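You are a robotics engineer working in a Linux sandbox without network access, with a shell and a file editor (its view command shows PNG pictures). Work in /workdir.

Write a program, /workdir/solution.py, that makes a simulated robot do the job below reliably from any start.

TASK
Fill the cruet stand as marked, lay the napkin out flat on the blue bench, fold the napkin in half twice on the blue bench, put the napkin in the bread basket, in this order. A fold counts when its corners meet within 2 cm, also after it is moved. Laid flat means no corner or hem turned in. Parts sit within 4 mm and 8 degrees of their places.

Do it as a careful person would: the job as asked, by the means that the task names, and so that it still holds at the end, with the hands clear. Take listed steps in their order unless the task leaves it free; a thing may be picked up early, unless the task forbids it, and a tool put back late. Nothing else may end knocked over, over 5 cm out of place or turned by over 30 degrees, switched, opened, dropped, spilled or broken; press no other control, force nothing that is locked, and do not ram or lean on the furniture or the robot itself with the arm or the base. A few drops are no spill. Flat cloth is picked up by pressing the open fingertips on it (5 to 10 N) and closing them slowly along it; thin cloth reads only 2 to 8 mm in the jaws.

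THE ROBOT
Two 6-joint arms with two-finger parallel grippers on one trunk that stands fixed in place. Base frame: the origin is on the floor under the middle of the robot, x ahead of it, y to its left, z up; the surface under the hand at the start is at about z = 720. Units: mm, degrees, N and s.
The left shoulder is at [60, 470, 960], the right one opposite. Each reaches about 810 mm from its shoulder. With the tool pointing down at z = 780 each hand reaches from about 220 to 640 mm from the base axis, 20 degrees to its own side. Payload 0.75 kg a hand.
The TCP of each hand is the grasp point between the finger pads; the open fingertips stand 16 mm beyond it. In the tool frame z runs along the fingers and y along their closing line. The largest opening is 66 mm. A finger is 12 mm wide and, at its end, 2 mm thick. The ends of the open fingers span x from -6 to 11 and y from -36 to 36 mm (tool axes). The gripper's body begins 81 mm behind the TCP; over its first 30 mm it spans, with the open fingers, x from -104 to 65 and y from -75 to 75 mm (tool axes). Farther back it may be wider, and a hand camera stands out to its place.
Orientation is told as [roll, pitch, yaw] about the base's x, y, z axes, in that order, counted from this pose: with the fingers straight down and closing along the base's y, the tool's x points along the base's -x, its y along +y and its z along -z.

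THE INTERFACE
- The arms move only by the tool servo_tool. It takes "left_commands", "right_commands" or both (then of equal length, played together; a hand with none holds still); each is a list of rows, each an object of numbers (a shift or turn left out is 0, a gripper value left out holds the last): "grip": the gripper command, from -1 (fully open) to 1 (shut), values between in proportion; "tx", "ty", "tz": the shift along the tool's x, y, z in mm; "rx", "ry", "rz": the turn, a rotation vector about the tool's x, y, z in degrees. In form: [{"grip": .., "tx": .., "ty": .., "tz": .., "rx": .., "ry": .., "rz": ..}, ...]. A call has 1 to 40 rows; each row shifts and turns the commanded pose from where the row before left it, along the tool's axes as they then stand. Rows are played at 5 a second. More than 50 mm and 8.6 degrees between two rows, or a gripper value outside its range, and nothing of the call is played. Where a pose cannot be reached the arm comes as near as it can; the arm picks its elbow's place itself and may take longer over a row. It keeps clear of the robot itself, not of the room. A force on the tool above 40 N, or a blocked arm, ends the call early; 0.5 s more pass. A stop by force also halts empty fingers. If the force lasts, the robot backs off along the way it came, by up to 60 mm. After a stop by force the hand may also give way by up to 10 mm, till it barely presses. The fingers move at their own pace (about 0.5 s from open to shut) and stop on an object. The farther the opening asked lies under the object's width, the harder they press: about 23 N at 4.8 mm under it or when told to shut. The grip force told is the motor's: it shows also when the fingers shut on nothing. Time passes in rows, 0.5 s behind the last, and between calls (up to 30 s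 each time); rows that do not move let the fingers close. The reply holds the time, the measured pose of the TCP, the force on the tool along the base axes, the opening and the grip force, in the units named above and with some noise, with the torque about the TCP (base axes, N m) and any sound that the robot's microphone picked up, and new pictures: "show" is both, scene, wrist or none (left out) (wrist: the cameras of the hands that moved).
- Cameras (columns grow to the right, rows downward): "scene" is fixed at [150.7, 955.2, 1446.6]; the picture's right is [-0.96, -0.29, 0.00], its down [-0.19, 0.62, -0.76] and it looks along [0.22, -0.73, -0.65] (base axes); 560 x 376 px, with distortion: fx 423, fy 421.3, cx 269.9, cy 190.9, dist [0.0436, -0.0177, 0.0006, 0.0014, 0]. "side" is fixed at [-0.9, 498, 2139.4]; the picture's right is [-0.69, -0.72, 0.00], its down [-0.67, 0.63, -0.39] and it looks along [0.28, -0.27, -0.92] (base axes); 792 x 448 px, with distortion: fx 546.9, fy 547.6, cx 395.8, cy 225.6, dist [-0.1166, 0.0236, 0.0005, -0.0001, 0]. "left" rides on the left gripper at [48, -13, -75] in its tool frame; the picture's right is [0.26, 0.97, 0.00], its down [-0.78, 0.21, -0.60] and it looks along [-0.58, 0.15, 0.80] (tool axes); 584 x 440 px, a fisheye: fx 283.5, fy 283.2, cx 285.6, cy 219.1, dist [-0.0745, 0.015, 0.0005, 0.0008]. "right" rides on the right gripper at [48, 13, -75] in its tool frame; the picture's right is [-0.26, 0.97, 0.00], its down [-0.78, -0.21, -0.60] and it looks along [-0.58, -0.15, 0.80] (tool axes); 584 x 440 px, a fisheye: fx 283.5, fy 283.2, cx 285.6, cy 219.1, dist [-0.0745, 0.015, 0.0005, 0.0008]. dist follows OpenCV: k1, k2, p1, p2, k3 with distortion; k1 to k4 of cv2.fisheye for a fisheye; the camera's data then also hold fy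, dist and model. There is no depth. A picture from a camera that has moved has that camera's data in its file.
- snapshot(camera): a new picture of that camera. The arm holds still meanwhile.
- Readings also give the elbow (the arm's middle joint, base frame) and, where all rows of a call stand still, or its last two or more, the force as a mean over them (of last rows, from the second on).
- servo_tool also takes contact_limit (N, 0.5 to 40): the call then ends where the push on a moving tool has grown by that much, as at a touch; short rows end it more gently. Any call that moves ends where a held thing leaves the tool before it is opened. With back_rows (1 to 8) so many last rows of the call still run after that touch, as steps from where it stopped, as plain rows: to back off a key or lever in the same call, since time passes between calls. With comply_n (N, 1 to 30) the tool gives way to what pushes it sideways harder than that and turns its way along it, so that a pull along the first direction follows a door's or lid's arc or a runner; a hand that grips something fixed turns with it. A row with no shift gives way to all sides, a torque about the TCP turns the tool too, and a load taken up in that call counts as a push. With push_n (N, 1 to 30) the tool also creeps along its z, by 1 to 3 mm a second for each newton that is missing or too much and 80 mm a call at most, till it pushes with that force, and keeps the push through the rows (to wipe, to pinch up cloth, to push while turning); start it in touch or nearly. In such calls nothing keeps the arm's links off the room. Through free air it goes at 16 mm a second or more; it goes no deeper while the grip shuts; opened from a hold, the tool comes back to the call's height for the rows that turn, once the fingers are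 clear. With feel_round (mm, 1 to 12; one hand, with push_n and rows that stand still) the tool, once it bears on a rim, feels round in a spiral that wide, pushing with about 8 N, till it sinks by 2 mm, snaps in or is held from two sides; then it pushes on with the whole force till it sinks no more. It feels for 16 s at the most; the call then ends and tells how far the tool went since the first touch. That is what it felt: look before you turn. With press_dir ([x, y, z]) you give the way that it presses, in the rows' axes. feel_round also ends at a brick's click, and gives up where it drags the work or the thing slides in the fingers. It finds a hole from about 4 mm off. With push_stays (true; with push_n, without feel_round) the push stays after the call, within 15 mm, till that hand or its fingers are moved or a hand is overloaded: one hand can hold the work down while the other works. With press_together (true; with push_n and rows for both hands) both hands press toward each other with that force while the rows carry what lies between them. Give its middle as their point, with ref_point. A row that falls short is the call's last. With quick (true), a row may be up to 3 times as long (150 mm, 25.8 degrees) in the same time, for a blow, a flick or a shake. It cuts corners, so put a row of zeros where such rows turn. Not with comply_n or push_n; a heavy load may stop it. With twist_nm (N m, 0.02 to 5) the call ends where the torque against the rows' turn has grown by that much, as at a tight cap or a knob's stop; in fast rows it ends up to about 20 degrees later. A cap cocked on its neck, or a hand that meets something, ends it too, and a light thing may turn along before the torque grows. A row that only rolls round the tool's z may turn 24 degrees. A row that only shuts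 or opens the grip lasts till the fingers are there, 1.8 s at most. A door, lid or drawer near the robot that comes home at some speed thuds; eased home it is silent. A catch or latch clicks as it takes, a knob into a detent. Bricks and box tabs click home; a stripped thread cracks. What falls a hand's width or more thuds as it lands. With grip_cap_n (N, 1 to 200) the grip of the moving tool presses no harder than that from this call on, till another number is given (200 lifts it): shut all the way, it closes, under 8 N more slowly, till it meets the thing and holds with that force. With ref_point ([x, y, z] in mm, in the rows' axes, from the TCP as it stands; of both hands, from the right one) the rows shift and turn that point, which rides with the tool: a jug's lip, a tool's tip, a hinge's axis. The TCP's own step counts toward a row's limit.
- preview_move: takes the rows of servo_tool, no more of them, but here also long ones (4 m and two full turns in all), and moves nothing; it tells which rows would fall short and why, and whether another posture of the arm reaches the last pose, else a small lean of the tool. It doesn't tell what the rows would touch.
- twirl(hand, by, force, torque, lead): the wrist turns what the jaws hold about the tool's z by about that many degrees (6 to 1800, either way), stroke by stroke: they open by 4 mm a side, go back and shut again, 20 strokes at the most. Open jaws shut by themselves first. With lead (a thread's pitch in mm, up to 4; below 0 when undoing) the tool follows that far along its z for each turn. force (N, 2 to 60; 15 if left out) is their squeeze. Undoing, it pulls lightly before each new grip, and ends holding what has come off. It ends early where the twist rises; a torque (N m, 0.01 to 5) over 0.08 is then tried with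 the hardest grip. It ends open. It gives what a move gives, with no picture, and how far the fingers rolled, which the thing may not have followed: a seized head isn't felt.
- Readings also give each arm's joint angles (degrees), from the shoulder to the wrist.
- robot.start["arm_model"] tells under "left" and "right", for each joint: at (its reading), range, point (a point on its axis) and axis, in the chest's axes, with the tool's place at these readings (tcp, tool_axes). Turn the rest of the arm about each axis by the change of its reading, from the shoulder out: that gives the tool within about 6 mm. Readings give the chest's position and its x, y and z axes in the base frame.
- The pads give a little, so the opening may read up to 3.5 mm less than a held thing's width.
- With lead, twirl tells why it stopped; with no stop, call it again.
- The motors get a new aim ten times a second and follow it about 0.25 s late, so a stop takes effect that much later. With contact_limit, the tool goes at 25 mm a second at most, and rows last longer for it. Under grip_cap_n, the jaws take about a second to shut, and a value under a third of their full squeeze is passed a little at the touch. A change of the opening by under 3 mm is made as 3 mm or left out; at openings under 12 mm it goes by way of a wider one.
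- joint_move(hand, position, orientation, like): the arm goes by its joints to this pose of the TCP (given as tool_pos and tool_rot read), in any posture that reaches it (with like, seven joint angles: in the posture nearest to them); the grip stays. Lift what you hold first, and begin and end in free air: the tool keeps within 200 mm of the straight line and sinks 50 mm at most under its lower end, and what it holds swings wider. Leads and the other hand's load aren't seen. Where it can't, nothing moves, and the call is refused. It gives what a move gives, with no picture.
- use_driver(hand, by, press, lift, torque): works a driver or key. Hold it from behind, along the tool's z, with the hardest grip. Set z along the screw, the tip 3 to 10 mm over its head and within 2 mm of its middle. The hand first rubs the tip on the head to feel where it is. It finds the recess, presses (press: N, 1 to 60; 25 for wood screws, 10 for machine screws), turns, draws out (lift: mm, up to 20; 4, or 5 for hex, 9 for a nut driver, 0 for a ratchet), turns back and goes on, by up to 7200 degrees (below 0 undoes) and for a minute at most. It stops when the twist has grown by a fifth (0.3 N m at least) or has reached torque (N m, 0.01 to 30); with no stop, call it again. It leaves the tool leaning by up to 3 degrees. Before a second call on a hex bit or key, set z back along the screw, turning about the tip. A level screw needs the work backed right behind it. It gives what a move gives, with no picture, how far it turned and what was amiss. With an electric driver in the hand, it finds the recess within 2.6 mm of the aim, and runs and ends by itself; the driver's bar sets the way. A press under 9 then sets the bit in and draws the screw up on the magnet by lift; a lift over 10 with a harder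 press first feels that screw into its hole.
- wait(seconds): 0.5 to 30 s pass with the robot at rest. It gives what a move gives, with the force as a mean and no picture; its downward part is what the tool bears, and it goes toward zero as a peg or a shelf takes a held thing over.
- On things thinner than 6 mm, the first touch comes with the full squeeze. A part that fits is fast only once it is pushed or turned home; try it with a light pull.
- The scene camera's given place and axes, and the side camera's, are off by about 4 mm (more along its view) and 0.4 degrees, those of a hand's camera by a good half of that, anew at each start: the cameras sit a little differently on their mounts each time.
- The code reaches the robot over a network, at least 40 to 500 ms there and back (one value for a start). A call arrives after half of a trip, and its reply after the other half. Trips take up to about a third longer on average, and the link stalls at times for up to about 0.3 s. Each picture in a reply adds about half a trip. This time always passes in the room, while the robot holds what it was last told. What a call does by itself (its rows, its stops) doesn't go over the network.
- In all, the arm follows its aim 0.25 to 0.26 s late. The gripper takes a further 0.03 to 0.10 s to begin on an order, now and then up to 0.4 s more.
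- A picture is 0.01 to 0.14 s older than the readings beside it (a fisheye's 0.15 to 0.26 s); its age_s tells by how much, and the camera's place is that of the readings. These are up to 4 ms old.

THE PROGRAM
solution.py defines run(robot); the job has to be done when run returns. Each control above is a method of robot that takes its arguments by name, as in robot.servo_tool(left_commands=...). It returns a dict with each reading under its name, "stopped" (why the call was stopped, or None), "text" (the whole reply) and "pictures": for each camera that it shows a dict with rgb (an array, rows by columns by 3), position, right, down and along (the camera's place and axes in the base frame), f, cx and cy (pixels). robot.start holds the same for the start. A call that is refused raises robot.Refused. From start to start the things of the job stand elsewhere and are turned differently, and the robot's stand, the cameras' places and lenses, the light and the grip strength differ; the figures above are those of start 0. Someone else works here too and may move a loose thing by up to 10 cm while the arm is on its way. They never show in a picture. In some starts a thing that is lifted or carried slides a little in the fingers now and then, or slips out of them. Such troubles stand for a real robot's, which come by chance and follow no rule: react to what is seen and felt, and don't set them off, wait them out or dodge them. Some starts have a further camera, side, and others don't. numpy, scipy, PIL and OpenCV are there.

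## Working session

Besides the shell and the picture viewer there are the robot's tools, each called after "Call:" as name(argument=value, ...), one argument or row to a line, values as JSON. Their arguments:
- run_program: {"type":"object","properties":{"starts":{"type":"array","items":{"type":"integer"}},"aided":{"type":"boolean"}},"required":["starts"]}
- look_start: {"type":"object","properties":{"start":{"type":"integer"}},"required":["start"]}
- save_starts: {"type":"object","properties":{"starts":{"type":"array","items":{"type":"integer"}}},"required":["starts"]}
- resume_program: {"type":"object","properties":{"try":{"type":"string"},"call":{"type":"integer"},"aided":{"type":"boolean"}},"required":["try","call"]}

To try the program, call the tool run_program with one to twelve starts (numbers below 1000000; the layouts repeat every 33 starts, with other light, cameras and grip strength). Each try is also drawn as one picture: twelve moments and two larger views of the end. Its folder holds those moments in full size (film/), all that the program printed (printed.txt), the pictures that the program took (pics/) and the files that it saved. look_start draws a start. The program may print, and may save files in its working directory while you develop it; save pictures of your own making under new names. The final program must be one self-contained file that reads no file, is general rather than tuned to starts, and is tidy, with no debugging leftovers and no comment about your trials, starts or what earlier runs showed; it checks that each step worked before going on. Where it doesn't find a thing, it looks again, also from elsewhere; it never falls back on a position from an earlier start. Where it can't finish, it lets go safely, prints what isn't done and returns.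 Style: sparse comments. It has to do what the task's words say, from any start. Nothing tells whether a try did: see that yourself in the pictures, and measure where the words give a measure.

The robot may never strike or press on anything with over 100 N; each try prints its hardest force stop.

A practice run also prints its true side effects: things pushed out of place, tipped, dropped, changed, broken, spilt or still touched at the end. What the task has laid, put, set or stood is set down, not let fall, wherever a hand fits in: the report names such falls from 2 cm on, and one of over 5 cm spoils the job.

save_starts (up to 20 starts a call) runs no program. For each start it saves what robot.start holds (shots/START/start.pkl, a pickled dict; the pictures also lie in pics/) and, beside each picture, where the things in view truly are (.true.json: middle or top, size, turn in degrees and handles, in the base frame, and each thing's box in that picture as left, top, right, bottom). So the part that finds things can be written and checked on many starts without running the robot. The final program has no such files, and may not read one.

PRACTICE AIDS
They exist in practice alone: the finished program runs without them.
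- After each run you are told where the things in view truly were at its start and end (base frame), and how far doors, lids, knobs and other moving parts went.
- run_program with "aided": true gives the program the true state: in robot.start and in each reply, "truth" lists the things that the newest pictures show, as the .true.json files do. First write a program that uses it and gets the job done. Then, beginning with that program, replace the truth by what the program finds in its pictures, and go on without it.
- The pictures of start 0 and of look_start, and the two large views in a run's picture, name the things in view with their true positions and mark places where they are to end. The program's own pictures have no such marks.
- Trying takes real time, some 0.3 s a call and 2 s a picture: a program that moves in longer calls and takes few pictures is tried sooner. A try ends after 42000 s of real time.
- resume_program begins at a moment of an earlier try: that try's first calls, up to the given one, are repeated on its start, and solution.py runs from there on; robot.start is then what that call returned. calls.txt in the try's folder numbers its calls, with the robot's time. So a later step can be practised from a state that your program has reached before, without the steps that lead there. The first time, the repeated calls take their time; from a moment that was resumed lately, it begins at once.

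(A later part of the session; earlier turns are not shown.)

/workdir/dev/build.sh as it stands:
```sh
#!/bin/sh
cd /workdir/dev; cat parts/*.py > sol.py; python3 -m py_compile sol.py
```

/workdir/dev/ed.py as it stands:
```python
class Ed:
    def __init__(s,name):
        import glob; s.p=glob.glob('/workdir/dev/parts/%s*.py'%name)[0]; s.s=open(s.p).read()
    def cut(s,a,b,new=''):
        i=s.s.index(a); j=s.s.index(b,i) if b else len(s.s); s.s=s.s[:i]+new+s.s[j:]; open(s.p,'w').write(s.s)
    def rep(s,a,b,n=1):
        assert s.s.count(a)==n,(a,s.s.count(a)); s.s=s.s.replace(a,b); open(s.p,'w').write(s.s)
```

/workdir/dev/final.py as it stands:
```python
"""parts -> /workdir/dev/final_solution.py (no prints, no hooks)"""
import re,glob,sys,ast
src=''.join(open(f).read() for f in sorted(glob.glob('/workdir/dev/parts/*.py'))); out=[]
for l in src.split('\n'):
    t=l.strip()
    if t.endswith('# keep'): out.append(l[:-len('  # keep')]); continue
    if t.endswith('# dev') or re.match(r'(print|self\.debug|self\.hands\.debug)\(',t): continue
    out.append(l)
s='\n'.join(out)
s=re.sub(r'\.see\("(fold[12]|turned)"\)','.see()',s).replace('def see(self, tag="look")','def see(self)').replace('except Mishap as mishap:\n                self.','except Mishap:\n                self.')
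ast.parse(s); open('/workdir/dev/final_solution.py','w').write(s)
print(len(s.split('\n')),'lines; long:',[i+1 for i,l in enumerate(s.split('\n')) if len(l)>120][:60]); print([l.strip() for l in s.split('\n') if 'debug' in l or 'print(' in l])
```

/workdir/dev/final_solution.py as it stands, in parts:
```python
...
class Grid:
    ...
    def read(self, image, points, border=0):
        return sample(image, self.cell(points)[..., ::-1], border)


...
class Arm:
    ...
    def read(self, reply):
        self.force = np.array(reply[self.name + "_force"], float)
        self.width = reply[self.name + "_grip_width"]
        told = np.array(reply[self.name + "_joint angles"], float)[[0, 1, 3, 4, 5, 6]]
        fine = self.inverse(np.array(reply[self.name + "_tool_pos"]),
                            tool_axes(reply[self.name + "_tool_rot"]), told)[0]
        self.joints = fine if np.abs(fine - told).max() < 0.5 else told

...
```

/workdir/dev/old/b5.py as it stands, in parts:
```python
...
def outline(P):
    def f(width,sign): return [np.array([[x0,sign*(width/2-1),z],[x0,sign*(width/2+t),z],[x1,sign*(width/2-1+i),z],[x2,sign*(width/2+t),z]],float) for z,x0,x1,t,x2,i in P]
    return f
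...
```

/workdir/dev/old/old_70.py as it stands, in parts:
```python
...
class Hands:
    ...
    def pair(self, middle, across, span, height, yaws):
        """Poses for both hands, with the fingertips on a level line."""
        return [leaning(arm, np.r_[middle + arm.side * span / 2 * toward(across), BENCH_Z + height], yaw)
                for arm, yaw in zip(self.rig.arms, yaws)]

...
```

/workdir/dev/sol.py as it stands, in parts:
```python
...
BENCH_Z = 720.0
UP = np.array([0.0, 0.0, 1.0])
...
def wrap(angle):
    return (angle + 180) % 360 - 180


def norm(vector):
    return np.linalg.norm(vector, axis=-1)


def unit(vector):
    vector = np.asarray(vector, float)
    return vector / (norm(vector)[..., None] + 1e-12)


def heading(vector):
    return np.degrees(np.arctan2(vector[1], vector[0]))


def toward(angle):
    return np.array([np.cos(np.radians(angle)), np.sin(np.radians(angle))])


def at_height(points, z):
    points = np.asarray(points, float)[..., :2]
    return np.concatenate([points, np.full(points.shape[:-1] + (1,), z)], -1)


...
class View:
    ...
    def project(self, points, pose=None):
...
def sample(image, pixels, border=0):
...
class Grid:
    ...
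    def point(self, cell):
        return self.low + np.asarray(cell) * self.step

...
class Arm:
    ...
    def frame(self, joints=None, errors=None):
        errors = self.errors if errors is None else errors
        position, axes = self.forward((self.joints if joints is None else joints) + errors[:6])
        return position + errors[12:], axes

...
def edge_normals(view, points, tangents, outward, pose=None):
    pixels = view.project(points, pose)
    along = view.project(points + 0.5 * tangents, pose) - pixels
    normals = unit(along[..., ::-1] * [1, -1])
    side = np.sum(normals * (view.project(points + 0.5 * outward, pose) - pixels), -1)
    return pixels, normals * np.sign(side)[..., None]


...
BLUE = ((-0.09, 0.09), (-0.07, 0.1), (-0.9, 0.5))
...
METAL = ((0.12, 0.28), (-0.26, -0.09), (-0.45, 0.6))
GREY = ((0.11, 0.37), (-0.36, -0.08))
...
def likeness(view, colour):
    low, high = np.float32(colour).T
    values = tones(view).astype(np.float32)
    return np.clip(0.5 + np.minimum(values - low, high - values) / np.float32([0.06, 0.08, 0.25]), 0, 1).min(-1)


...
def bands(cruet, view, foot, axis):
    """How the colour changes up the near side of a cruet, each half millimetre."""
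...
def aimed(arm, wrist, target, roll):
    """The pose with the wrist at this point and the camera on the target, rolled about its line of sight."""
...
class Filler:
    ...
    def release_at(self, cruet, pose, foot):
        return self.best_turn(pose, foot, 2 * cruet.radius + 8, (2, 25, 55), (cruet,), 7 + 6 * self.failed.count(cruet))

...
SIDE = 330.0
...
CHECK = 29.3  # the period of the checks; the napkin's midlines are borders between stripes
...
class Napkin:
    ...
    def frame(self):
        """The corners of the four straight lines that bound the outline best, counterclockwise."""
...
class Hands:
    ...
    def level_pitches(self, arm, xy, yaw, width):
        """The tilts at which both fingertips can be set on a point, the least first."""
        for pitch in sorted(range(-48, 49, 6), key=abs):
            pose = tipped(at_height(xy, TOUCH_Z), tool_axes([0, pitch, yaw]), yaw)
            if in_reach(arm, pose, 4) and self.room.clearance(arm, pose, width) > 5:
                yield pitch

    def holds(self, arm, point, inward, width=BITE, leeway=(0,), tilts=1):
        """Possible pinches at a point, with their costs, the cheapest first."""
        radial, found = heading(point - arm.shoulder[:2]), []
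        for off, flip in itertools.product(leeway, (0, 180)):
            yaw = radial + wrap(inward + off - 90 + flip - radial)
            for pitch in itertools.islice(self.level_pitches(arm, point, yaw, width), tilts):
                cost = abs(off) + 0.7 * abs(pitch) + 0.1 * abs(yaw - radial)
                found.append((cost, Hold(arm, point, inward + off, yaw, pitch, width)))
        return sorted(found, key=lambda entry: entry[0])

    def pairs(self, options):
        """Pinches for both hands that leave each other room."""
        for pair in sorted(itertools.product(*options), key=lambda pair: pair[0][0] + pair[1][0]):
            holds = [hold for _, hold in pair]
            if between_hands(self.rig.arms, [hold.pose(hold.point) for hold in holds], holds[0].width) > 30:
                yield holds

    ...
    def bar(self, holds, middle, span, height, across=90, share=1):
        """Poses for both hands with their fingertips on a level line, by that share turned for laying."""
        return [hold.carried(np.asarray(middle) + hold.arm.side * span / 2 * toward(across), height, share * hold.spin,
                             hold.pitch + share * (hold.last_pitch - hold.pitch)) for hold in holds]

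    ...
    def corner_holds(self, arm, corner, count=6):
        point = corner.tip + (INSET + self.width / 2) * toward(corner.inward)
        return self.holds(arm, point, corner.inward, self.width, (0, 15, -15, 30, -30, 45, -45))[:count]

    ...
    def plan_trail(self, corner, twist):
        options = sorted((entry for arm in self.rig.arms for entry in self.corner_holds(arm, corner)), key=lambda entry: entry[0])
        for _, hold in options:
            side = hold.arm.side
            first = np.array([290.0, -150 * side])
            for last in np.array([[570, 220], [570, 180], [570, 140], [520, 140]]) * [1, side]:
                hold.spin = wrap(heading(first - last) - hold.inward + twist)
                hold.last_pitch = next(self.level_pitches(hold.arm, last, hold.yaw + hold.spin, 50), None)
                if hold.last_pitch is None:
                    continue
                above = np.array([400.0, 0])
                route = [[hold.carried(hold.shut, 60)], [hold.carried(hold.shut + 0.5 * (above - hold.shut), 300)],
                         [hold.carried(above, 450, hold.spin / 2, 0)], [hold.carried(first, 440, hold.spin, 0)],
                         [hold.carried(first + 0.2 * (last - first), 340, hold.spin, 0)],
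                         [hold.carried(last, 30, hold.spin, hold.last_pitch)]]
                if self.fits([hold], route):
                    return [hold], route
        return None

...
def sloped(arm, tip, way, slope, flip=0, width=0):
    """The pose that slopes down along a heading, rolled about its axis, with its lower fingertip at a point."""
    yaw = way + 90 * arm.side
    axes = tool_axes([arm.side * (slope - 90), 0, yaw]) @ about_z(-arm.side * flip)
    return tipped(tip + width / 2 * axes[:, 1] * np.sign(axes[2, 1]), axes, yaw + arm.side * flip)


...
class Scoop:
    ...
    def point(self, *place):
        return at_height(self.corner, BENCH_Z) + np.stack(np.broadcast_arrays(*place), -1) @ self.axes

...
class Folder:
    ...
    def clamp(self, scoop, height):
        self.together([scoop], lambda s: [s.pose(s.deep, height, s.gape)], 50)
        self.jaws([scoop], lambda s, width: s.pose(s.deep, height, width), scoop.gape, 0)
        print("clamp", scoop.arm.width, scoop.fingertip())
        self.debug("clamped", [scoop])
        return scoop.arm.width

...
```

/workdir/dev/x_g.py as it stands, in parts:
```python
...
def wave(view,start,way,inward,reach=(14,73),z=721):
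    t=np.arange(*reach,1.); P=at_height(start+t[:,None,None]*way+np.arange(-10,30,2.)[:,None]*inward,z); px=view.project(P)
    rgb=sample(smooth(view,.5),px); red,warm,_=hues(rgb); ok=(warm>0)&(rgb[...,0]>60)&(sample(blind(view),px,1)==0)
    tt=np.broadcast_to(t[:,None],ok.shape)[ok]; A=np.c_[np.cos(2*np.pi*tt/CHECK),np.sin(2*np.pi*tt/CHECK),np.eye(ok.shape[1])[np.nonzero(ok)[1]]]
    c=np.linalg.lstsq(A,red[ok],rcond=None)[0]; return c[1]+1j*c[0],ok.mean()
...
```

```bash
cd /workdir/dev; python3 - <<'EOF'
from ed import Ed
e=Ed('70')
e.rep("""        pairs.sort(key=lambda pair: -sum(map(worths.get, pair)) - norm(pair[0].tip - pair[1].tip) / 600
                   + abs(wrap(heading(pair[0].tip - pair[1].tip) - 90)) / 600)
""","""        pairs.sort(key=lambda pair: sum(map(worths.get, pair)) + edge_worth(pair[0].tip - pair[1].tip), reverse=True)
""")
e.rep("""        worths = {corner: worth""","""        def edge_worth(edge):
            whole = min(norm(edge), SIDE - 20) / 30 * (napkin.area > 0.7 * SIDE ** 2)
            return whole + (norm(edge) - abs(wrap(heading(edge) - 90))) / 600

        worths = {corner: worth""")
e=Ed('75')
e.rep("start.grasp + 3, start.deep - 3","start.grasp + 4, start.deep - 7")
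e.rep("        if self.clamp(crease, 16) < thickness:","        if not thickness < self.clamp(crease, 16) < 5:")
e=Ed('80')
e.rep("((0, 2.35), (12, 2.35), (-12, 2.35), (6, 1.7), (-6, 1.7))","((0, 2.15), (12, 2.15), (-12, 2.05), (6, 1.7), (-6, 1.7))")
EOF
bash build.sh; python3 final.py; awk 'length>120{print FILENAME":"FNR": "$0}' parts/*.py | grep -v "# dev\|print("
```

```text
3023 lines; long: [867, 948, 1025, 1173, 1284, 1405, 1606, 1607, 1826, 1926, 1985, 2007, 2197, 2233, 2240, 2308, 2407, 2429, 2635]
['print("Stopped: %s. Not done: %s." % (trouble, "; ".join(list(steps)[index:])))', 'print("The cruet stand is filled and the folded napkin is in the bread basket.")']
parts/40_things.py:43:           Cruet("pepper shaker", ((16.5, 64),), 56, ((-0.1, 0.17), (-0.12, 0.12), (-2, -0.7)), METAL, GREY + ((-2, -0.3),))]
parts/40_things.py:124:             pixels, across = edge_normals(view, shifted(points, normals, fit), np.where(wall, UP, np.cross(UP, normals)),
parts/40_things.py:201:     agree = [unit(before[max(0, k):len(before) + min(0, k)].ravel()) @ unit(after[max(0, -k):len(after) - max(0, k)].ravel())
parts/50_survey.py:106:         return aimed(arm, wrist, at_height(arm.shoulder[:2] + max(norm(line) - 50, radius + 30) * unit(line), BENCH_Z), 0)
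parts/52_mover.py:58:         gaps = [room.gap(points + np.r_[share * step, 0], ["stand"] + room.seated).min() for share in np.linspace(0, 1, 21)]
parts/55_fill.py:94:                 best = max(best, (min(room, self.release_at(cruet, pose, target)[0]), grasp), key=lambda entry: entry[0])
parts/55_fill.py:311:                                 if np.sign(toward(entry[1][5]) @ axis[:2]) == np.sign(toward(grasp[5]) @ room.lying[cruet][:2])]
parts/55_fill.py:312:                 plans += [(min(space, spare, 5) - 3 * (lean < 30), grasp, release, lean > 30) for spare, release in releases]
parts/60_napkin.py:74:         checks = sum(np.abs(total(red, unit((inside * np.sin(2 * np.pi * (w - SIDE / 2) / CHECK)).ravel()).reshape(u.shape)))
parts/60_napkin.py:175:         depths = [cv2.pointPolygonTest(self.frame.astype(np.float32), tuple(map(float, point)), True) for point in self.outline[::3]]
parts/60_napkin.py:234:         """Of a flat napkin: whether the stripe just beyond its middle, and that just left of it, is red (1) or white."""
parts/60_napkin.py:256:             score = cv2.matchTemplate(self.grid.read(self.red, outer + cells @ skew @ axes), checks, cv2.TM_CCOEFF_NORMED)
parts/70_cloth.py:174:         return all(all(in_reach(arm, pose, 3) and self.room.clearance(arm, pose, width) > 4 for arm, pose in zip(arms, poses))
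parts/70_cloth.py:211:             pitches = [next(self.level_pitches(hold.arm, [last, hold.arm.side * span / 2], hold.yaw + hold.spin, 25), None)
parts/70_cloth.py:218:                 route = [bar(first, HANG + 15), bar(first + way * 70, HANG - 28), bar(last - way * (DRAG + 10 * flip), 30)]
parts/70_cloth.py:290:         options = sorted((entry for arm in self.rig.arms for entry in self.corner_holds(arm, corner)), key=lambda entry: entry[0])
parts/70_cloth.py:393:                 rig.move({arm: [arm.goal + np.r_[np.clip(lags[arm], -5, 5), 0, 0, 0, 0]] for arm in routes}, 50, pressing=True)
parts/70_cloth.py:415:         route += [bar(start, hang + 18), bar(start + (drag + 20) * ahead, hang - 25), bar(end - 10 * ahead, 20), bar(end, 8)]
parts/75_scoop.py:49:         return sloped(self.arm, self.point(self.grasp + ahead, inside, height), heading(self.inward), slope, flip, width)
```

```bash
cd /workdir/dev; python3 - <<'EOF'
import ast,re,collections
s=open('final_solution.py').read(); t=ast.parse(s)
words=collections.Counter(re.findall(r'\w+',s))
for n in ast.walk(t):
    if isinstance(n,(ast.FunctionDef,ast.ClassDef)) and words[n.name]<2: print('unused def',n.name)
    if isinstance(n,ast.FunctionDef):
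        names=collections.Counter(x.id for x in ast.walk(n) if isinstance(x,ast.Name) and isinstance(x.ctx,ast.Load))
        for a in n.args.args:
            if a.arg!='self' and not names[a.arg]: print('unused arg',n.name,a.arg)
        for x in ast.walk(n):
            if isinstance(x,ast.Name) and isinstance(x.ctx,ast.Store) and not names[x.id] and x.id!='_': print('unused local',n.name,x.id)
    if isinstance(n,ast.Attribute) and isinstance(n.ctx,ast.Store) and words[n.attr]<2: print('unused attr',n.attr)
for n in t.body:
    if isinstance(n,ast.Assign):
        for x in ast.walk(n.targets[0]):
            if isinstance(x,ast.Name) and words[x.id]<2: print('unused const',x.id)
    if isinstance(n,(ast.Import,ast.ImportFrom)):
        for a in n.names:
            if words[(a.asname or a.name)]<2: print('unused import',a.name)
EOF
grep -n "#" final_solution.py | grep -v -- "-----" | cut -c1-170; head -20 final_solution.py
```

```text
unused local pick pixels
unused attr fixed
16:SOFTNESS = np.array([0.33, 0.2, 0.15, 0.4, 0.4, 0.4])  # degrees a newton metre
197:        self.errors = np.zeros(15)  # joint zeros, the camera's shift and turn on its mount, the shoulder's shift
254:        # a stretched elbow may come back bent the wrong way
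351:            # bunched cloth that settles in the jaws is told as lost
468:# The wells as they are marked, with the lettering upright: OLIO, ACETO; SALE, STECCHINI, PEPE.
729:        self.loose, self.lying = {}, {}  # the feet of the cruets on the bench, and the axes of those that lie
730:        self.doubtful = {}  # where cruets seemed to stand that could not be taken
786:        told = hand_shape(arm.side, int(width)) @ axes.T + position  # the robot guards itself by its readings
829:# Colours are ranges of log(red / green), log(blue / green) and log(green), counted from the bench's colour.
1232:ZONE = 250.0  # the napkin needs the bench clear this far to each side
1233:BASKET_OUT = 390.0  # nearer than this, the hand cannot lay the napkin in
1234:LEEWAY = 34.0  # how far from its place the stand may be left
1324:        self.held = self.foot = self.axis = self.bands = None  # the cruet in the hand, and how it sits there
1758:BLUNT = 29.0  # a tip that is wider than this is turned in
1759:CHECK = 29.3  # the period of the checks; the napkin's midlines are borders between stripes
1961:        return height if height < 20 else 0  # more is glare on the bench
2041:CURL = 9.0  # a tip that stands up more than this gets tucked in by the first fold
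2042:DRIFT = 4.0  # how far the fingertips creep toward the robot as they are pressed down
2593:FINGER = 4.0  # how far the fingertips' middle lies from the tool's axis
2594:OVER_RIM = [(35, 85, 45), (-25, 92, 45), (-70, 82, 45), (-110, 62, 45), (-160, 40, 48)]  # before the rim, up, slope
2880:CREEP = 3.0  # how far the strip's resting end is drawn aside by the second fold
2881:STRIP_SPREAD, STACK_SPREAD = 13.0, 17.0  # how far apart the layers' corners may be reckoned to lie
"""Fills the cruet stand, spreads the napkin, folds it twice and lays it in the bread basket."""
import contextlib
import functools
import itertools
import re

import cv2
import numpy as np
from scipy import ndimage
from scipy.optimize import least_squares
from scipy.spatial import cKDTree
from scipy.spatial.transform import Rotation

BENCH_Z = 720.0
UP = np.array([0.0, 0.0, 1.0])
SOFTNESS = np.array([0.33, 0.2, 0.15, 0.4, 0.4, 0.4])  # degrees a newton metre
TOOL_DOWN = np.diag([-1.0, 1.0, -1.0])


class Unfinished(Exception):
```

```bash
cd /workdir/dev; sed -n '36,44p;122,127p;199,203p' parts/40_things.py; sed -n '103,107p' parts/50_survey.py; sed -n '56,60p' parts/52_mover.py; sed -n '90,96p;306,314p' parts/55_fill.py; grep -n "fixed" parts/*.py; grep -n -A28 "def pick" parts/55_fill.py
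```

```text
CRUETS = [Cruet("oil flask", FLASK, 63, ((0.08, 0.28), (-3, -0.42), (-0.7, 0.5)), CORK),
          Cruet("vinegar flask", FLASK, 63, ((0.4, 3), (-0.2, 0.3), (-2.2, -0.4)), CORK),
          Cruet("toothpick pot", ((16.5, 52), (12, 66)), 50, ((-0.6, -0.11), (0.13, 0.6), (-2.2, 0)),
                ((0.3, 0.65), (-0.75, -0.18), (-2.2, -0.25)), ((-0.6, -0.04), (0.1, 0.6), (-2.2, 0.3))),
          Cruet("salt shaker", ((16.5, 64),), 56, METAL, METAL, GREY + ((0.05, 1),)),
          Cruet("pepper shaker", ((16.5, 64),), 56, ((-0.1, 0.17), (-0.12, 0.12), (-2, -0.7)), METAL, GREY + ((-2, -0.3),))]

            points = foot + cruet.radius * normals + np.r_[heights, heights, np.zeros(16)][:, None] * UP
            wall = (np.arange(len(ways)) < 28)[:, None]
            pixels, across = edge_normals(view, shifted(points, normals, fit), np.where(wall, UP, np.cross(UP, normals)),
                                          np.where(wall, normals, normals - UP))
            found, step = nearest_edges(image, pixels, across, reach, norm)
            free = sample(mask, pixels, 1) == 0
def band_shift(before, after):
    """By how many millimetres the bands have moved, and how well they then agree."""
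    agree = [unit(before[max(0, k):len(before) + min(0, k)].ravel()) @ unit(after[max(0, -k):len(after) - max(0, k)].ravel())
             for k in range(-24, 25)]
    return np.argmax(agree) / 2 - 12, max(agree)
        line = target[:2] - arm.shoulder[:2]
        radius = np.clip(norm(line) - 200, 220, 510)
        wrist = arm.shoulder + np.r_[radius * unit(line), min(330, np.sqrt(580 ** 2 - radius ** 2))]
        return aimed(arm, wrist, at_height(arm.shoulder[:2] + max(norm(line) - 50, radius + 30) * unit(line), BENCH_Z), 0)

                         if cruet in room.seated] + [rim[0]])
        points = np.vstack([rim, feet])
        gaps = [room.gap(points + np.r_[share * step, 0], ["stand"] + room.seated).min() for share in np.linspace(0, 1, 21)]
        return step * (np.argmin(np.r_[np.array(gaps) > min(8, gaps[0] - 0.5), False]) - 1) / 20

        for pitch in np.roll(PITCHES, -self.failed.count(cruet)):
            room, grasp = self.grasp_at(cruet, self.room.loose[cruet], pitch) if best[0] < 6 else (-99, None)
            if room > best[0]:
                pose = np.r_[target + (cruet.wall - 1) * UP, 0, pitch, 0]
                best = max(best, (min(room, self.release_at(cruet, pose, target)[0]), grasp), key=lambda entry: entry[0])
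        return best

                    pose = np.r_[place + (cruet.wall - 8) * UP, 0, grasp[4] - 90 * np.sign(grasp[4]), 0]
                    releases = [self.release_at(cruet, pose, place)]
                else:
                    axes = at_height(toward(radial + np.array([100, -100])).T, 0)
                    releases = [entry for axis in axes for entry in self.across(cruet, place - 40 * axis, axis, lean)
                                if np.sign(toward(entry[1][5]) @ axis[:2]) == np.sign(toward(grasp[5]) @ room.lying[cruet][:2])]
                plans += [(min(space, spare, 5) - 3 * (lean < 30), grasp, release, lean > 30) for spare, release in releases]
        return max(plans, key=lambda plan: plan[0], default=(-99,))

parts/10_base.py:318:        self.fixed = [name for name in ("side", "scene") if name in robot.start["pictures"]]
136:    def pick(self, cruet, grasp):
137-        rig, arm, room = self.rig, self.arm, self.room
138-        planned = room.loose[cruet]
139-        view = self.check(cruet, grasp[5])
140-        if view is None:
141-            return False
142-        way, above = at_height(toward(grasp[5]), 0), cruet.height - cruet.wall + 28
143-        self.glide(raised(grasp + np.r_[room.loose[cruet] - planned, 0, 0, 0], above), opening(cruet))
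144-        rig.settle([arm], 2, 2)
145-        close = rig.look(arm)
146-        known = room.forget(cruet)
147-        pixels = close.project(known + np.array([[0, 0, 20], [0, 0, cruet.wall - 10]]) - 0.9 * cruet.radius * way)
148-        foot = self.refit(cruet, [view, close], known, way)
149-        print("hover", None if foot is None else foot - known, sample(likeness(close, BLUE), pixels), fit_cruet(cruet, [close], known)[1])
150-        self.debug("hover", close)
151-        if foot is None or fit_cruet(cruet, [close], foot)[1] < 0.3:
152-            return False
153-        grasp = grasp + np.r_[foot - planned, 0, 0, 0]
154-        self.go([raised(grasp, above - 10), grasp], 70)
155-        rig.settle([arm], 1.5, 3)
156-        rig.set_grip({arm: 1}, 5)
157-        print("width", arm.width, arm.pose() - grasp)
158-        if not -5 < arm.width - 2 * cruet.radius < 2:
159-            self.let_go(66, 90)
160-            return False
161-        view = rig.look(arm)
162-        position, axes = view.tool
163-        foot = at_height(foot - axes[:, 1] * (axes[:, 1] @ (foot - position)), BENCH_Z)
164-        fitted = self.refit(cruet, [view], foot, way)
```

```bash
cd /workdir/dev; grep -n "\.fixed" *.py | grep -v "^sol.py\|^final_sol" | head -5; python3 - <<'EOF'
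from ed import Ed
e=Ed('10')
e.rep("""if name in robot.start["pictures"]]\n""","""if name in robot.start["pictures"]]  # dev\n""")
e=Ed('40')
e.rep("(-2, -0.7)), METAL, GREY + ((-2, -0.3),))]","(-2, -0.7)),\n                METAL, GREY + ((-2, -0.3),))]")
e.rep("""            pixels, across = edge_normals(view, shifted(points, normals, fit), np.where(wall, UP, np.cross(UP, normals)),
""","""            pixels, across = edge_normals(view, shifted(points, normals, fit),
                                          np.where(wall, UP, np.cross(UP, normals)),
""")
e.rep("""    agree = [unit(before[max(0, k):len(before) + min(0, k)].ravel()) @ unit(after[max(0, -k):len(after) - max(0, k)].ravel())
             for k in range(-24, 25)]
""","""    part = lambda bands, k: unit(bands[max(0, k):len(bands) + min(0, k)].ravel())
    agree = [part(before, k) @ part(after, -k) for k in range(-24, 25)]
""")
e=Ed('50')
e.rep("""        return aimed(arm, wrist, at_height(arm.shoulder[:2] + max(norm(line) - 50, radius + 30) * unit(line), BENCH_Z), 0)
""","""        aim = arm.shoulder[:2] + max(norm(line) - 50, radius + 30) * unit(line)
        return aimed(arm, wrist, at_height(aim, BENCH_Z), 0)
""")
e=Ed('52')
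e.rep(""" + room.seated).min() for share in""",""" + room.seated).min()
                for share in""")
e=Ed('55')
e.rep("""                best = max(best, (min(room, self.release_at(cruet, pose, target)[0]), grasp), key=lambda entry: entry[0])
""","""                room = min(room, self.release_at(cruet, pose, target)[0])
                best = max(best, (room, grasp), key=lambda entry: entry[0])
""")
e.rep("""                    releases = [entry for axis in axes""","""                    facing = np.sign(toward(grasp[5]) @ room.lying[cruet][:2])
                    releases = [entry for axis in axes""")
e.rep("== np.sign(toward(grasp[5]) @ room.lying[cruet][:2])]","== facing]")
e.rep("release, lean > 30) for spare, release in releases]","release, lean > 30)\n                          for spare, release in releases]")
e.rep("""        pixels = close.project(known + np.array([[0, 0, 20], [0, 0, cruet.wall - 10]]) - 0.9 * cruet.radius * way)
""","")
e.rep(" sample(likeness(close, BLUE), pixels),","")
e=Ed('60')
e.rep("""        checks = sum(np.abs(total(red, unit((inside * np.sin(2 * np.pi * (w - SIDE / 2) / CHECK)).ravel()).reshape(u.shape)))
                     for w in (u, v)) / spread / np.sqrt(2)
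""","""        stripes = [inside * np.sin(2 * np.pi * (w - SIDE / 2) / CHECK) for w in (u, v)]
        checks = sum(np.abs(total(red, wave / norm(wave.ravel()))) for wave in stripes) / spread / np.sqrt(2)
""")
e.rep("""        depths = [cv2.pointPolygonTest(self.frame.astype(np.float32), tuple(map(float, point)), True) for point in self.outline[::3]]
""","""        frame = self.frame.astype(np.float32)
        depths = [cv2.pointPolygonTest(frame, tuple(map(float, point)), True) for point in self.outline[::3]]
""")
e.rep("whether the stripe just beyond its middle, and that just left of it, is red (1) or white","whether the stripes just beyond and just left of its middle are red (1) or white")
e.rep("""            score = cv2.matchTemplate(self.grid.read(self.red, outer + cells @ skew @ axes), checks, cv2.TM_CCOEFF_NORMED)
""","""            patch = self.grid.read(self.red, outer + cells @ skew @ axes)
            score = cv2.matchTemplate(patch, checks, cv2.TM_CCOEFF_NORMED)
""")
e=Ed('70')
e.rep("""width) > 4 for arm, pose in zip(arms, poses))
""","""width) > 4
                       for arm, pose in zip(arms, poses))
""")
e.rep("""            pitches = [next(self.level_pitches(hold.arm, [last, hold.arm.side * span / 2], hold.yaw + hold.spin, 25), None)
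                       for hold in holds]
""","""            pitches = [self.laying_pitch(hold, [last, hold.arm.side * span / 2], 25) for hold in holds]
""")
e.rep("next(self.level_pitches(hold.arm, last, hold.yaw + hold.spin, 50), None)","self.laying_pitch(hold, last, 50)")
e.rep("""    def holds(self, arm""","""    def laying_pitch(self, hold, xy, width):
        return next(self.level_pitches(hold.arm, xy, hold.yaw + hold.spin, width), None)

    def holds(self, arm""")
e.rep("HANG - 28), bar(last","HANG - 28),\n                         bar(last")
e.rep("""        options = sorted((entry for arm in self.rig.arms for entry in self.corner_holds(arm, corner)), key=lambda entry: entry[0])
        for _, hold in options:
""","""        options = [entry for arm in self.rig.arms for entry in self.corner_holds(arm, corner)]
        for _, hold in sorted(options, key=lambda entry: entry[0]):
""")
e.rep("""np.clip(lags[arm], -5, 5), 0, 0, 0, 0]] for arm in routes}, 50, pressing=True)""","""np.clip(lags[arm], -5, 5), 0, 0, 0, 0]] for arm in routes},
                         50, pressing=True)""")
e.rep("""hang - 25), bar(end - 10 * ahead, 20), bar(end, 8)]
        route += [bar(end + 25""","""hang - 25)]
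        route += [bar(end - 10 * ahead, 20), bar(end, 8), bar(end + 25""")
e=Ed('75')
e.rep("""        return sloped(self.arm, self.point(self.grasp + ahead, inside, height), heading(self.inward), slope, flip, width)
""","""        tip = self.point(self.grasp + ahead, inside, height)
        return sloped(self.arm, tip, heading(self.inward), slope, flip, width)
""")
EOF
bash build.sh; python3 final.py; grep -n "BLUE" final_solution.py; grep -n "debug" sol.py | grep -v "self.debug(" | head; cat build.sh; cat x_a2.py; cat x_a1.py 2>/dev/null | head -70
```

```text
devkit.py:42:    for c in g.fixed: out.update(T(g.robot.snapshot(camera=c)))
devkit.py:47:        t=T(s.g.robot.snapshot(camera='side' if 'side' in s.g.fixed else 'scene')).get('napkin') or tru(s.g).get('napkin')
devkit.py:172:        for c in s.g.fixed+['left','right']:
3036 lines; long: []
['print("Stopped: %s. Not done: %s." % (trouble, "; ".join(list(steps)[index:])))', 'print("The cruet stand is filled and the folded napkin is in the bread basket.")']
829:BLUE = ((-0.09, 0.09), (-0.07, 0.1), (-0.9, 0.5))
1044:    blue, count = from_above(views, grid, BENCH_Z, BLUE)
2958:        self.hands.debug("stowed", napkin)
#!/bin/sh
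cd /workdir/dev; cat parts/*.py > sol.py; python3 -m py_compile sol.py
from x_f import *
def shot(D,tag,*arms):
    V=[D.g.look(a) for a in arms or D.g.arms]; keepview('near%02d.pkl'%D.k,*V,tag=tag,oc=D.say(tag)); D.put(np.hstack([(255*(v.rgb/255.)**.7).astype(np.uint8) for v in V]),tag)
def probe(robot,last=52,force=10,along=49,inside=25,slope=52,gape=28):
    D=Dev(robot); g,S,H,K=D.g,D.S,D.H,D.K; previews(g)
    N=H.see('fold1'); fl,nl,nr,fr=N.upright; s=Scoop(g.right,nr,fr-nr,N.middle,6); c=Scoop(g.left,nl,fl-nl,N.middle); arm=g.left
    ends={c:Scoop(g.left,fl,nl-fl,N.middle),s:Scoop(g.right,fr,nr-fr,N.middle,6)}
    print('reach',g.right.posture(s.pose(56,0,0,gape)),g.right.posture(ends[s].pose(49,20,10,0,FLIP,43)))
    pose=sloped(arm,s.point(along,inside,6),heading(-s.inward),slope,-90); place=along+(66-last)/2
    g.travel({g.right:[s.pose(place,-70,200,0,-45,46),s.pose(place,-24,65,0,-45,46),s.pose(place,-20,20,gape)],arm:[raised(pose,180),raised(pose,60),raised(pose,20)]},200,{g.right:grip_for(gape),arm:-1})
    g.travel({arm:[raised(pose,8)]},60); g.settle([arm],1.5,3); H.touch_down({arm:pose},force); D.say('down')
    H.work_jaws({arm:arm.goal},{arm:s.along},last); print(arm.width,tip_of(arm.pose()),s.point(place,inside,0)); shot(D,'arched')
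    K.together([s],lambda s:[s.pose(place,-16,5,gape)],100); g.settle([s.arm],1.5,3)
    K.together([s],lambda s:[s.pose(place,-16,-4,gape)],20,pressing=True); floor=s.height(); print('floor',floor)
    for i,h in ENTRY:
        K.together([s],lambda s:[s.pose(place,i,floor+h,gape)],40,pressing=True); x=WHY_(g.reply)
        if x: print(i,x)
    shot(D,'under')
    K.together([s],lambda s:[s.pose(place,DEEP,floor+8,gape)],40); K.jaws([s],lambda s,w:s.pose(place,DEEP,floor+8,w),gape,0); print('clamp',s.arm.width,tip_of(s.arm.pose()),s.point(place,DEEP,8)); shot(D,'clamped')
    H.work_jaws({arm:arm.goal},{arm:np.zeros(2)},66); H.lift_off([arm]); shot(D,'let')
    K.together([c],lambda s:[s.pose(along+4,-14,80,0,-45,46)],150,GAPE); K.slide_in({c:along+4}); K.clamp([c],along); D.ck('held')
    K.together(ends,lambda s:[s.pose(along+23,DEEP,68)],70); shot(D,'lifted'); print([K.left_behind(k) for k in ends])
    sol.FROM_END=along; sol.LANDED=(along-3,19,30)
    K.together(ends,lambda s:[K.arc(s,ends[s],share) for share in np.linspace(0,1,13)[3:]],110); g.settle(g.arms,2,3); shot(D,'over')
    over=lambda s,i,h,w:s.pose(along-3,i,h,w,FLIP,SLOPE+5); e,f=ends.values()
    K.together([e,f],lambda s:[over(s,19,22 if s is e else 12,0)],60); shot(D,'laid')
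    K.jaws([e],lambda s,w:over(s,19,22,w),0,30); K.together([e],lambda s:[over(s,-14,24,30),over(s,-25,70,30)],60); D.say('left off')
    K.jaws([f],lambda s,w:over(s,19,12,w),0,30); K.together([f],lambda s:[over(s,-14,12,30),over(s,-25,70,30)],60); shot(D,'right off')
    K.withdraw([e,f],FLIP); H.see('fold2')
```

```bash
cd /workdir/dev; sed -n '1,135p' devkit.py | cut -c1-260; grep -n -A8 "def stereo" x_k.py | cut -c1-300
```

```text
import pickle, numpy as np, cv2, copy
import sol
from sol import *
np.set_printoptions(suppress=True,linewidth=200,precision=1)
def T(r): return {t['name']+('_top' if 'top' in t else ''):t for t in r.get('truth',[])}
def save(name,obj): pickle.dump(obj,open(name,'wb'))
def png(name,im): cv2.imwrite(name,np.ascontiguousarray(im[...,::-1]) if im.ndim==3 else im)
def inside(P,stand,Tr):
    t=Tr['cruet stand']; P=np.array(P,float)
    return (P-[*t['centre'][:2],0])@about_z(stand[2]-t['yaw']).T+[*stand[:2],0]
LOG=[]
def WHY(g): return ' / '.join(l for l in g.reply['text'].split('\n') if not l.startswith(('left_','right_','time_s','chest')))[:260]
def watch(g,limit=8):
    play=g.play
    def p(paths,grips=None,pressing=False,**k):
        st=play(paths,grips,pressing,**k)
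        for a,path in paths.items():
            e=a.pose()-path[-1]; LOG.append((a.name,len(path),st,pressing or bool(k),e))
            if st: print('STOP',a.name,g.reply['time_s'],st[:90],a.force,e[:3])
            if not st and not k and not pressing and (norm(e[:3])>limit or norm(e[3:])>5): print('OFF',a.name,g.reply['time_s'],path[-1],e,round(a.posture(path[-1])[1]),WHY(g))
        return st
    g.play=p
def strip(g):
    g.robot=None; g.__dict__.pop('play',None); g.__dict__.pop('look',None); g.reply=None
def keep(g,S,name='state.pkl',**more):
    """state for resume_program"""
    d=dict(g.__dict__); 
    for k in ('robot','play','look','reply'): d.pop(k,None)
    sg=S.calibration.sightings
    for s,_ in sg: s.view.rgb=s.view.rgb[:1,:1]
    save(name,dict(rig=d,cal=S.calibration,**more))
def back(robot,path,cls=None):
    d=pickle.load(open(path if '/' in path[:1] else '/workdir/runs/%s/state.pkl'%path,'rb'))
    g=Rig.__new__(Rig); g.__dict__.update(d['rig']); g.robot=robot
    S=(cls or Survey)(g); S.calibration=d['cal']; g.wait(0.5); watch(g)
    for a in g.arms:
        if not hasattr(a,'command'): a.assume(a.__dict__.pop('drag'))
    return g,S,d
def tru(g):
    """all truth via a fixed camera"""
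    out={}
    for c in g.fixed: out.update(T(g.robot.snapshot(camera=c)))
    return out
class Nap:
    def __init__(s,g,S,T0): s.g,s.S,s.T0=g,S,T0
    def __call__(s,tag=None):
        t=T(s.g.robot.snapshot(camera='side' if 'side' in s.g.fixed else 'scene')).get('napkin') or tru(s.g).get('napkin')
        if not t: print(tag,'not in view'); return None
        oc=inside(t['own_corners'],s.S.calibration.stand,s.T0); s.t=t
        if tag: print(tag,oc.round().astype(int).tolist(),t['lies_open'],t['top_z'],{k:v for k,v in t.items() if k not in('box','centre','corners','lies_open','name','own_corners','top_z')} or '')
        return oc
def setup(robot,path):
    g,S,d=back(robot,path); T0=d['T0']; C=S.calibration
    room=Room(C); b=inside(T0['bread basket']['centre'],C.stand,T0); room.basket=np.r_[b[:2],C.stand[2]-T0['cruet stand']['yaw']]; room.ledge=b[0]+85+262
    return g,S,T0,room,Nap(g,S,T0)
def orth(v,grid,z=722):
    px=v.project(at_height(grid.points,z)); return sample(v.rgb,px), sample(blind(v),px,1)==0
def topview(views,oc=None,low=(190,-130),high=(700,330),step=1.0,z=722):
    """x up, y left; the mean of the views"""
    grid=Grid(low,high,step); acc=0; w=1e-6
    for v in views:
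        im,ok=orth(v,grid,z); acc=acc+im*ok[...,None].astype(float); w=w+ok
    im=(acc/w[...,None]).astype(np.uint8)
    f=lambda p:tuple(int(round(k)) for k in (np.array(grid.shape)-1-grid.cell(np.array(p,float)))[::-1])
    im=np.ascontiguousarray(im[::-1,::-1])
    for x in range(200,701,100): cv2.putText(im,str(x),(0,f([x,0])[1]+4),0,.4,(255,255,0),1)
    for y in range(-300,401,100): cv2.putText(im,str(y),(f([0,y])[0]-10,10),0,.4,(255,255,0),1)
    for x in range(200,701,50):
        for y in range(-300,401,50): cv2.circle(im,f([x,y]),1,(255,255,0),-1)
    if oc is not None:
        for k,p in enumerate(oc): cv2.circle(im,f(p),3,(0,255,0),1); cv2.putText(im,str(k),f(p),0,.5,(0,255,0),1)
    return im
def draw(N,oc=None,low=(190,-150),high=(700,350),marks=(),view=None,plain=False):
    im=topview(N.views if view is None else [N.views[view]],oc,low,high)
    f=lambda p:np.round(np.array([high[1]-1-p[1],high[0]-1-p[0]])).astype(np.int32)
    if plain: return im
    if N.area: cv2.polylines(im,[np.array([f(p) for p in N.outline])],True,(0,0,0),1)
    if N.area:
        for c in N.corners:
            cv2.line(im,tuple(map(int,f(c.tip))),tuple(map(int,f(c.tip+38*toward(c.inward)))),(255,0,255),2)
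            cv2.putText(im,'%d/%d'%(100*c.trueness,c.opening),tuple(map(int,f(c.tip-22*toward(c.inward))+[-22,4])),0,.45,(255,255,255),1)
    for p in marks: cv2.drawMarker(im,tuple(map(int,f(p))),(255,0,255),cv2.MARKER_CROSS,12,2)
    return im
def offline(run):
    import glob
    d=pickle.load(open(glob.glob('/workdir/runs/%s*/state.pkl'%run)[0],'rb')); C=d['cal']; T0=d['T0']
    room=Room(C); b=inside(T0['bread basket']['centre'],C.stand,T0); room.basket=np.r_[b[:2],C.stand[2]-T0['cruet stand']['yaw']]; room.ledge=b[0]+85+262
    return room,pickle.load(open(glob.glob('/workdir/runs/%s*/log.pkl'%run)[0],'rb'))
def dry(run):
    import glob
    d=pickle.load(open(glob.glob('/workdir/runs/%s*/state.pkl'%run)[0],'rb')); g=Rig.__new__(Rig); g.__dict__.update(d['rig'])
    S=Survey(g); S.calibration=C=d['cal']; T0=d['T0']
    room=Room(C); b=inside(T0['bread basket']['centre'],C.stand,T0); room.basket=np.r_[b[:2],C.stand[2]-T0['cruet stand']['yaw']]; room.ledge=b[0]+85+262
    return g,S,room
class Shots:
    """numbered pictures + a log of views with the true corners"""
    def __init__(s,g,H,room,nap): s.g,s.H,s.room,s.nap,s.k,s.log=g,H,room,nap,0,[]; H.debug=s.debug; s.pics=()
    def put(s,im): png('top%02d.png'%s.k,im); s.k+=1
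    def debug(s,tag):
        s.nap(tag)
        if tag in s.pics: s.put(s.g.look('scene').rgb)
    def __call__(s,target=None,tag='free'):
        V=s.H.look(np.array([400,s.H.middle] if target is None else target,float)); oc=s.nap(tag); N=Napkin(V,s.room)
        m=s.H.middle; s.put(draw(N,oc,(180,m-230),(660,m+230),view=int(m<0 or 1))); s.log.append(dict(views=V,oc=oc)); save('log.pkl',s.log); return N,oc
def gaps(oc): return {(i,j):(oc[i]-oc[j]).round().astype(int).tolist() for i in range(4) for j in range(i) if norm(oc[i]-oc[j])<80}
def shear(oc):
    a=(oc[0]-oc[1]+oc[3]-oc[2])[:2]; b=(oc[2]-oc[1]+oc[3]-oc[0])[:2]; return round(90-np.degrees(np.arccos(unit(a)@unit(b))),1),round(norm(a)/2),round(norm(b)/2)

class Pics:
    def __init__(s,limit=60): s.k=0; s.limit=limit
    def put(s,im):
        if s.k<s.limit: png('top%02d.png'%s.k,im)
        s.k+=1
    def held(s,view,c,foot,axis):
        im=view.rgb.copy(); fr=Rotation.align_vectors([axis],[UP])[0].as_matrix()
        for z in (0,c.wall/2):
            for p in view.project((c.radius*circle(36)+z*UP)@fr.T+foot): cv2.circle(im,tuple(np.clip(p,-999,999).round().astype(int).tolist()),1,(255,0,255),-1)
        s.put(im[:380,60:524])
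def seated(g):
    Tr={**T(g.robot.snapshot(camera='left')),**tru(g)}; t=Tr.get('cruet stand'); out=[]
    if not t: return 'stand not in view'
    for c in CRUETS:
        if c.name not in Tr: out.append('?'); continue
        e=Tr[c.name]; d=np.array(e['centre'])-on_stand(np.r_[t['centre'][:2],t['yaw']],c.well)
        out.append('%s %.0f z%.0f t%d'%(c.name[:3],norm(d[:2]),e['foot_top_z'][0],e['tilt']))
    return ' | '.join(out)
import contextlib,io
@contextlib.contextmanager
def quiet(name='out.txt'):
    with open(name,'a',buffering=1) as f, contextlib.redirect_stdout(f): yield

class HeldLog:
    def __init__(s,g,S,F): s.g,s.S,s.F,s.log=g,S,F,[]
    def __call__(s,tag,view):
        Tr=T(s.g.robot.snapshot(camera='left')); c=s.F.held
2:def stereo(D,views,p,tag,oc=None,h=65):
3-    grid=Grid(p-h,p+h,0.5); ims=[]
4-    for v in views:
5-        im=np.ascontiguousarray((255*(orth(v,grid,721)[0]/255.)**.7).astype(np.uint8)[::-1,::-1])
6-        for q in (() if oc is None else oc):
7-            c=(np.array(grid.shape)-1-grid.cell(v.on_plane(v.project(q),721)))[::-1]
8-            cv2.circle(im,tuple(np.clip(c,-99,999).round().astype(int).tolist()),2,(0,255,0),-1)
9-        ims.append(im)
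10-    keepview('near%02d.pkl'%D.k,*views,p=p,oc=oc,tag=tag,room=D.room); D.put(np.hstack(ims),tag)
```

```bash
cd /workdir/dev; sed -n '/^class Dev/,$p' devkit.py | cut -c1-330 | head -70
```

```text
class Dev:
    """builds the job's objects, fresh or from the checkpoint that matches robot.start"""
    def __init__(s,robot,old=None):
        s.J=J=Job(robot); s.g=g=J.rig; watch(g); s.S=J.survey; s.room=s.S.room; s.M,s.F,s.H,s.K=J.mover,J.filler,J.hands,J.folder; s.K.debug=s.scooping; s.limit=99
        s.k=0; s.log=[]; s.label='start'; s.ref=None; s.F.debug=lambda *a:None; s.H.debug=s.debug; s.pics=(); s.aided='truth' in robot.start
        t=robot.start['time_s']
        if old:
            d=pickle.load(open('/workdir/runs/%s/state.pkl'%old,'rb')); s.restore(dict(arms=d['rig']['arms'],cal=d['cal'],room=d['room'],ref=(d['room'].stand,d['T0']),shifts=(np.zeros(2),np.zeros(2)),label='filled'))
        elif t>1:
            for f in sorted(glob.glob('/workdir/runs/*/ck_%.1f_*.pkl'%t)):
                d=pickle.load(open(f,'rb'))
                if np.abs(d['arms'][0].joints-g.left.joints).max()+np.abs(d['arms'][1].joints-g.right.joints).max()<0.5: s.restore(d); break
            else: raise SystemExit('no checkpoint')
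    def restore(s,d):
        C=s.S.calibration; C.places=d['cal'].places; C.sightings=d['cal'].sightings
        for a,b in zip(s.g.arms,d['arms']): a.__dict__.update(b.__dict__)
        for sg,_ in C.sightings: sg.view.arm=getattr(s.g,sg.view.arm.name)
        by={c.name:c for c in CRUETS}; r=d['room']
        s.room.ledge,s.room.basket,s.room.loose,s.room.seated=r.ledge,r.basket,{by[c.name]:f for c,f in r.loose.items()},[by[c.name] for c in r.seated]
        s.M.stand_shift,s.M.basket_shift=d['shifts']; s.ref=d['ref']; s.label=d['label']; s.g.wait(0.5)
    def ck(s,label):
        s.g.wait(0.5); s.label=label
        for sg,_ in s.S.calibration.sightings: sg.view.rgb=sg.view.rgb[:1,:1]; sg.view.__dict__.pop('tones',None)
        save('ck_%.1f_%s.pkl'%(s.g.reply['time_s'],label),dict(arms=s.g.arms,cal=s.S.calibration,room=s.room,ref=s.ref,shifts=(s.M.stand_shift,s.M.basket_shift),label=label))
    def mark(s):
        if s.aided: s.ref=(s.room.stand.copy(),tru(s.g))
    def true(s,reply=None):
        if not s.aided: return None
        t=T(reply or {}).get('napkin')
        for c in s.g.fixed+['left','right']:
            t=t or T(s.g.robot.snapshot(camera=c)).get('napkin')
        s.t=t
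        return inside(t['own_corners'],*s.ref) if t else None
    def say(s,tag,reply=None):
        oc=s.true(reply)
        if oc is not None: print('%4d'%s.g.reply['time_s'],tag,(oc-[0,0,720]).round().astype(int).tolist(),s.t['lies_open'],'top',int(s.t['top_z']-720),'shear %.1f %d %d'%shear(oc) if s.t['lies_open']>.8 else 'gaps %s'%[int(norm(oc[i]-oc[j])) for i in range(4) for j in range(i) if norm(oc[i]-oc[j])<100])
        return oc
    def put(s,im,tag=''):
        im=np.ascontiguousarray(im); cv2.putText(im,'%d %s'%(s.k,tag),(40,34),0,.8,(255,255,0),2); png('top%02d.png'%s.k,im); s.k+=1
    def debug(s,tag,N=None,marks=()):
        if N is not None:
            oc=s.say('pic%d %s'%(s.k,tag)); c=np.array([430,0]) if tag[0]=='l' else N.middle.round(); h=260 if tag[0]=='l' else 195 if tag=='fold1' else 130; s.put(cv2.resize(draw(N,oc,c-h,c+h,marks,view=-1,plain=tag[0]!='l'),(520,520)),tag)
            vs=[copy.copy(v) for v in N.views]
            for v in vs: v.__dict__.pop('tones',None); v.arm=copy.copy(v.arm)
            save('look%02d.pkl'%(s.k-1),dict(views=vs,oc=oc,room=s.room,t=getattr(s,'t',None))); s.ck('%s.%d'%(tag,s.k-1))
            print("   seen %.3f" % (N.area / SIDE ** 2), N.sides.round(), "%.1f" % N.shear if N.area > 0.85 * SIDE ** 2 else "", N.tip_gaps.round(), np.round(N.dents), [int(t[2]) for t in N.tips], N.end_widths().round() if tag=='fold1' else '')
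            s.limit-=1
            if s.limit<=0 and tag=='look': raise Unfinished('dev limit')
        elif tag in s.pics:
            s.say(tag); p=tip_of(s.g.right.pose()); p[2]=(p[2]+720)/2
            for c in s.cams:
                v=s.g.look(c); r=int(200*v.focal[0]/norm(p-v.position)); m=np.clip(v.project(p),r,np.array(v.rgb.shape[1::-1])-r).astype(int)
                s.put(cv2.resize(v.rgb[m[1]-r:m[1]+r,m[0]-r:m[0]+r],(520,520),interpolation=cv2.INTER_CUBIC),tag)
        elif tag in s.says: s.say(tag)
    says=(); zooms=False; cams=('scene',)
    def scooping(s,tag,scoops=()):
        for c in scoops if s.zooms else ():
            v=s.g.look(c.arm); w=copy.copy(v); w.arm=copy.copy(v.arm); k=copy.copy(c); k.arm=w.arm; save('scoop%02d.pkl'%s.k,(tag,w,k)); r=130 if tag=='tunnel' else 150; m=np.clip(v.project(c.point(45,0,5)),r,[584-r,440-r]).astype(int); v.rgb=(255*(v.rgb/255.)**0.6).astype(np.uint8)
            s.put(cv2.resize(np.rot90(v.rgb[m[1]-r:m[1]+r,m[0]-r:m[0]+r],2 if tag=='tunnel' else -c.arm.side),(520,520),interpolation=cv2.INTER_CUBIC),tag)
        s.debug(tag)
def previews(g):
    """tells when the robot's own preview objects to a two-hand call"""
    robot=g.robot
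    class R:
        def __getattr__(s,k): return getattr(robot,k)
        def servo_tool(s,**k):
            rows={n:v for n,v in k.items() if n.endswith('_commands')}
            if len(rows)==2:
                t=robot.preview_move(**rows)['text']
                if 'short' in t: print('PREVIEW',len(rows['left_commands']),t[:420].replace('\n',' '))
```

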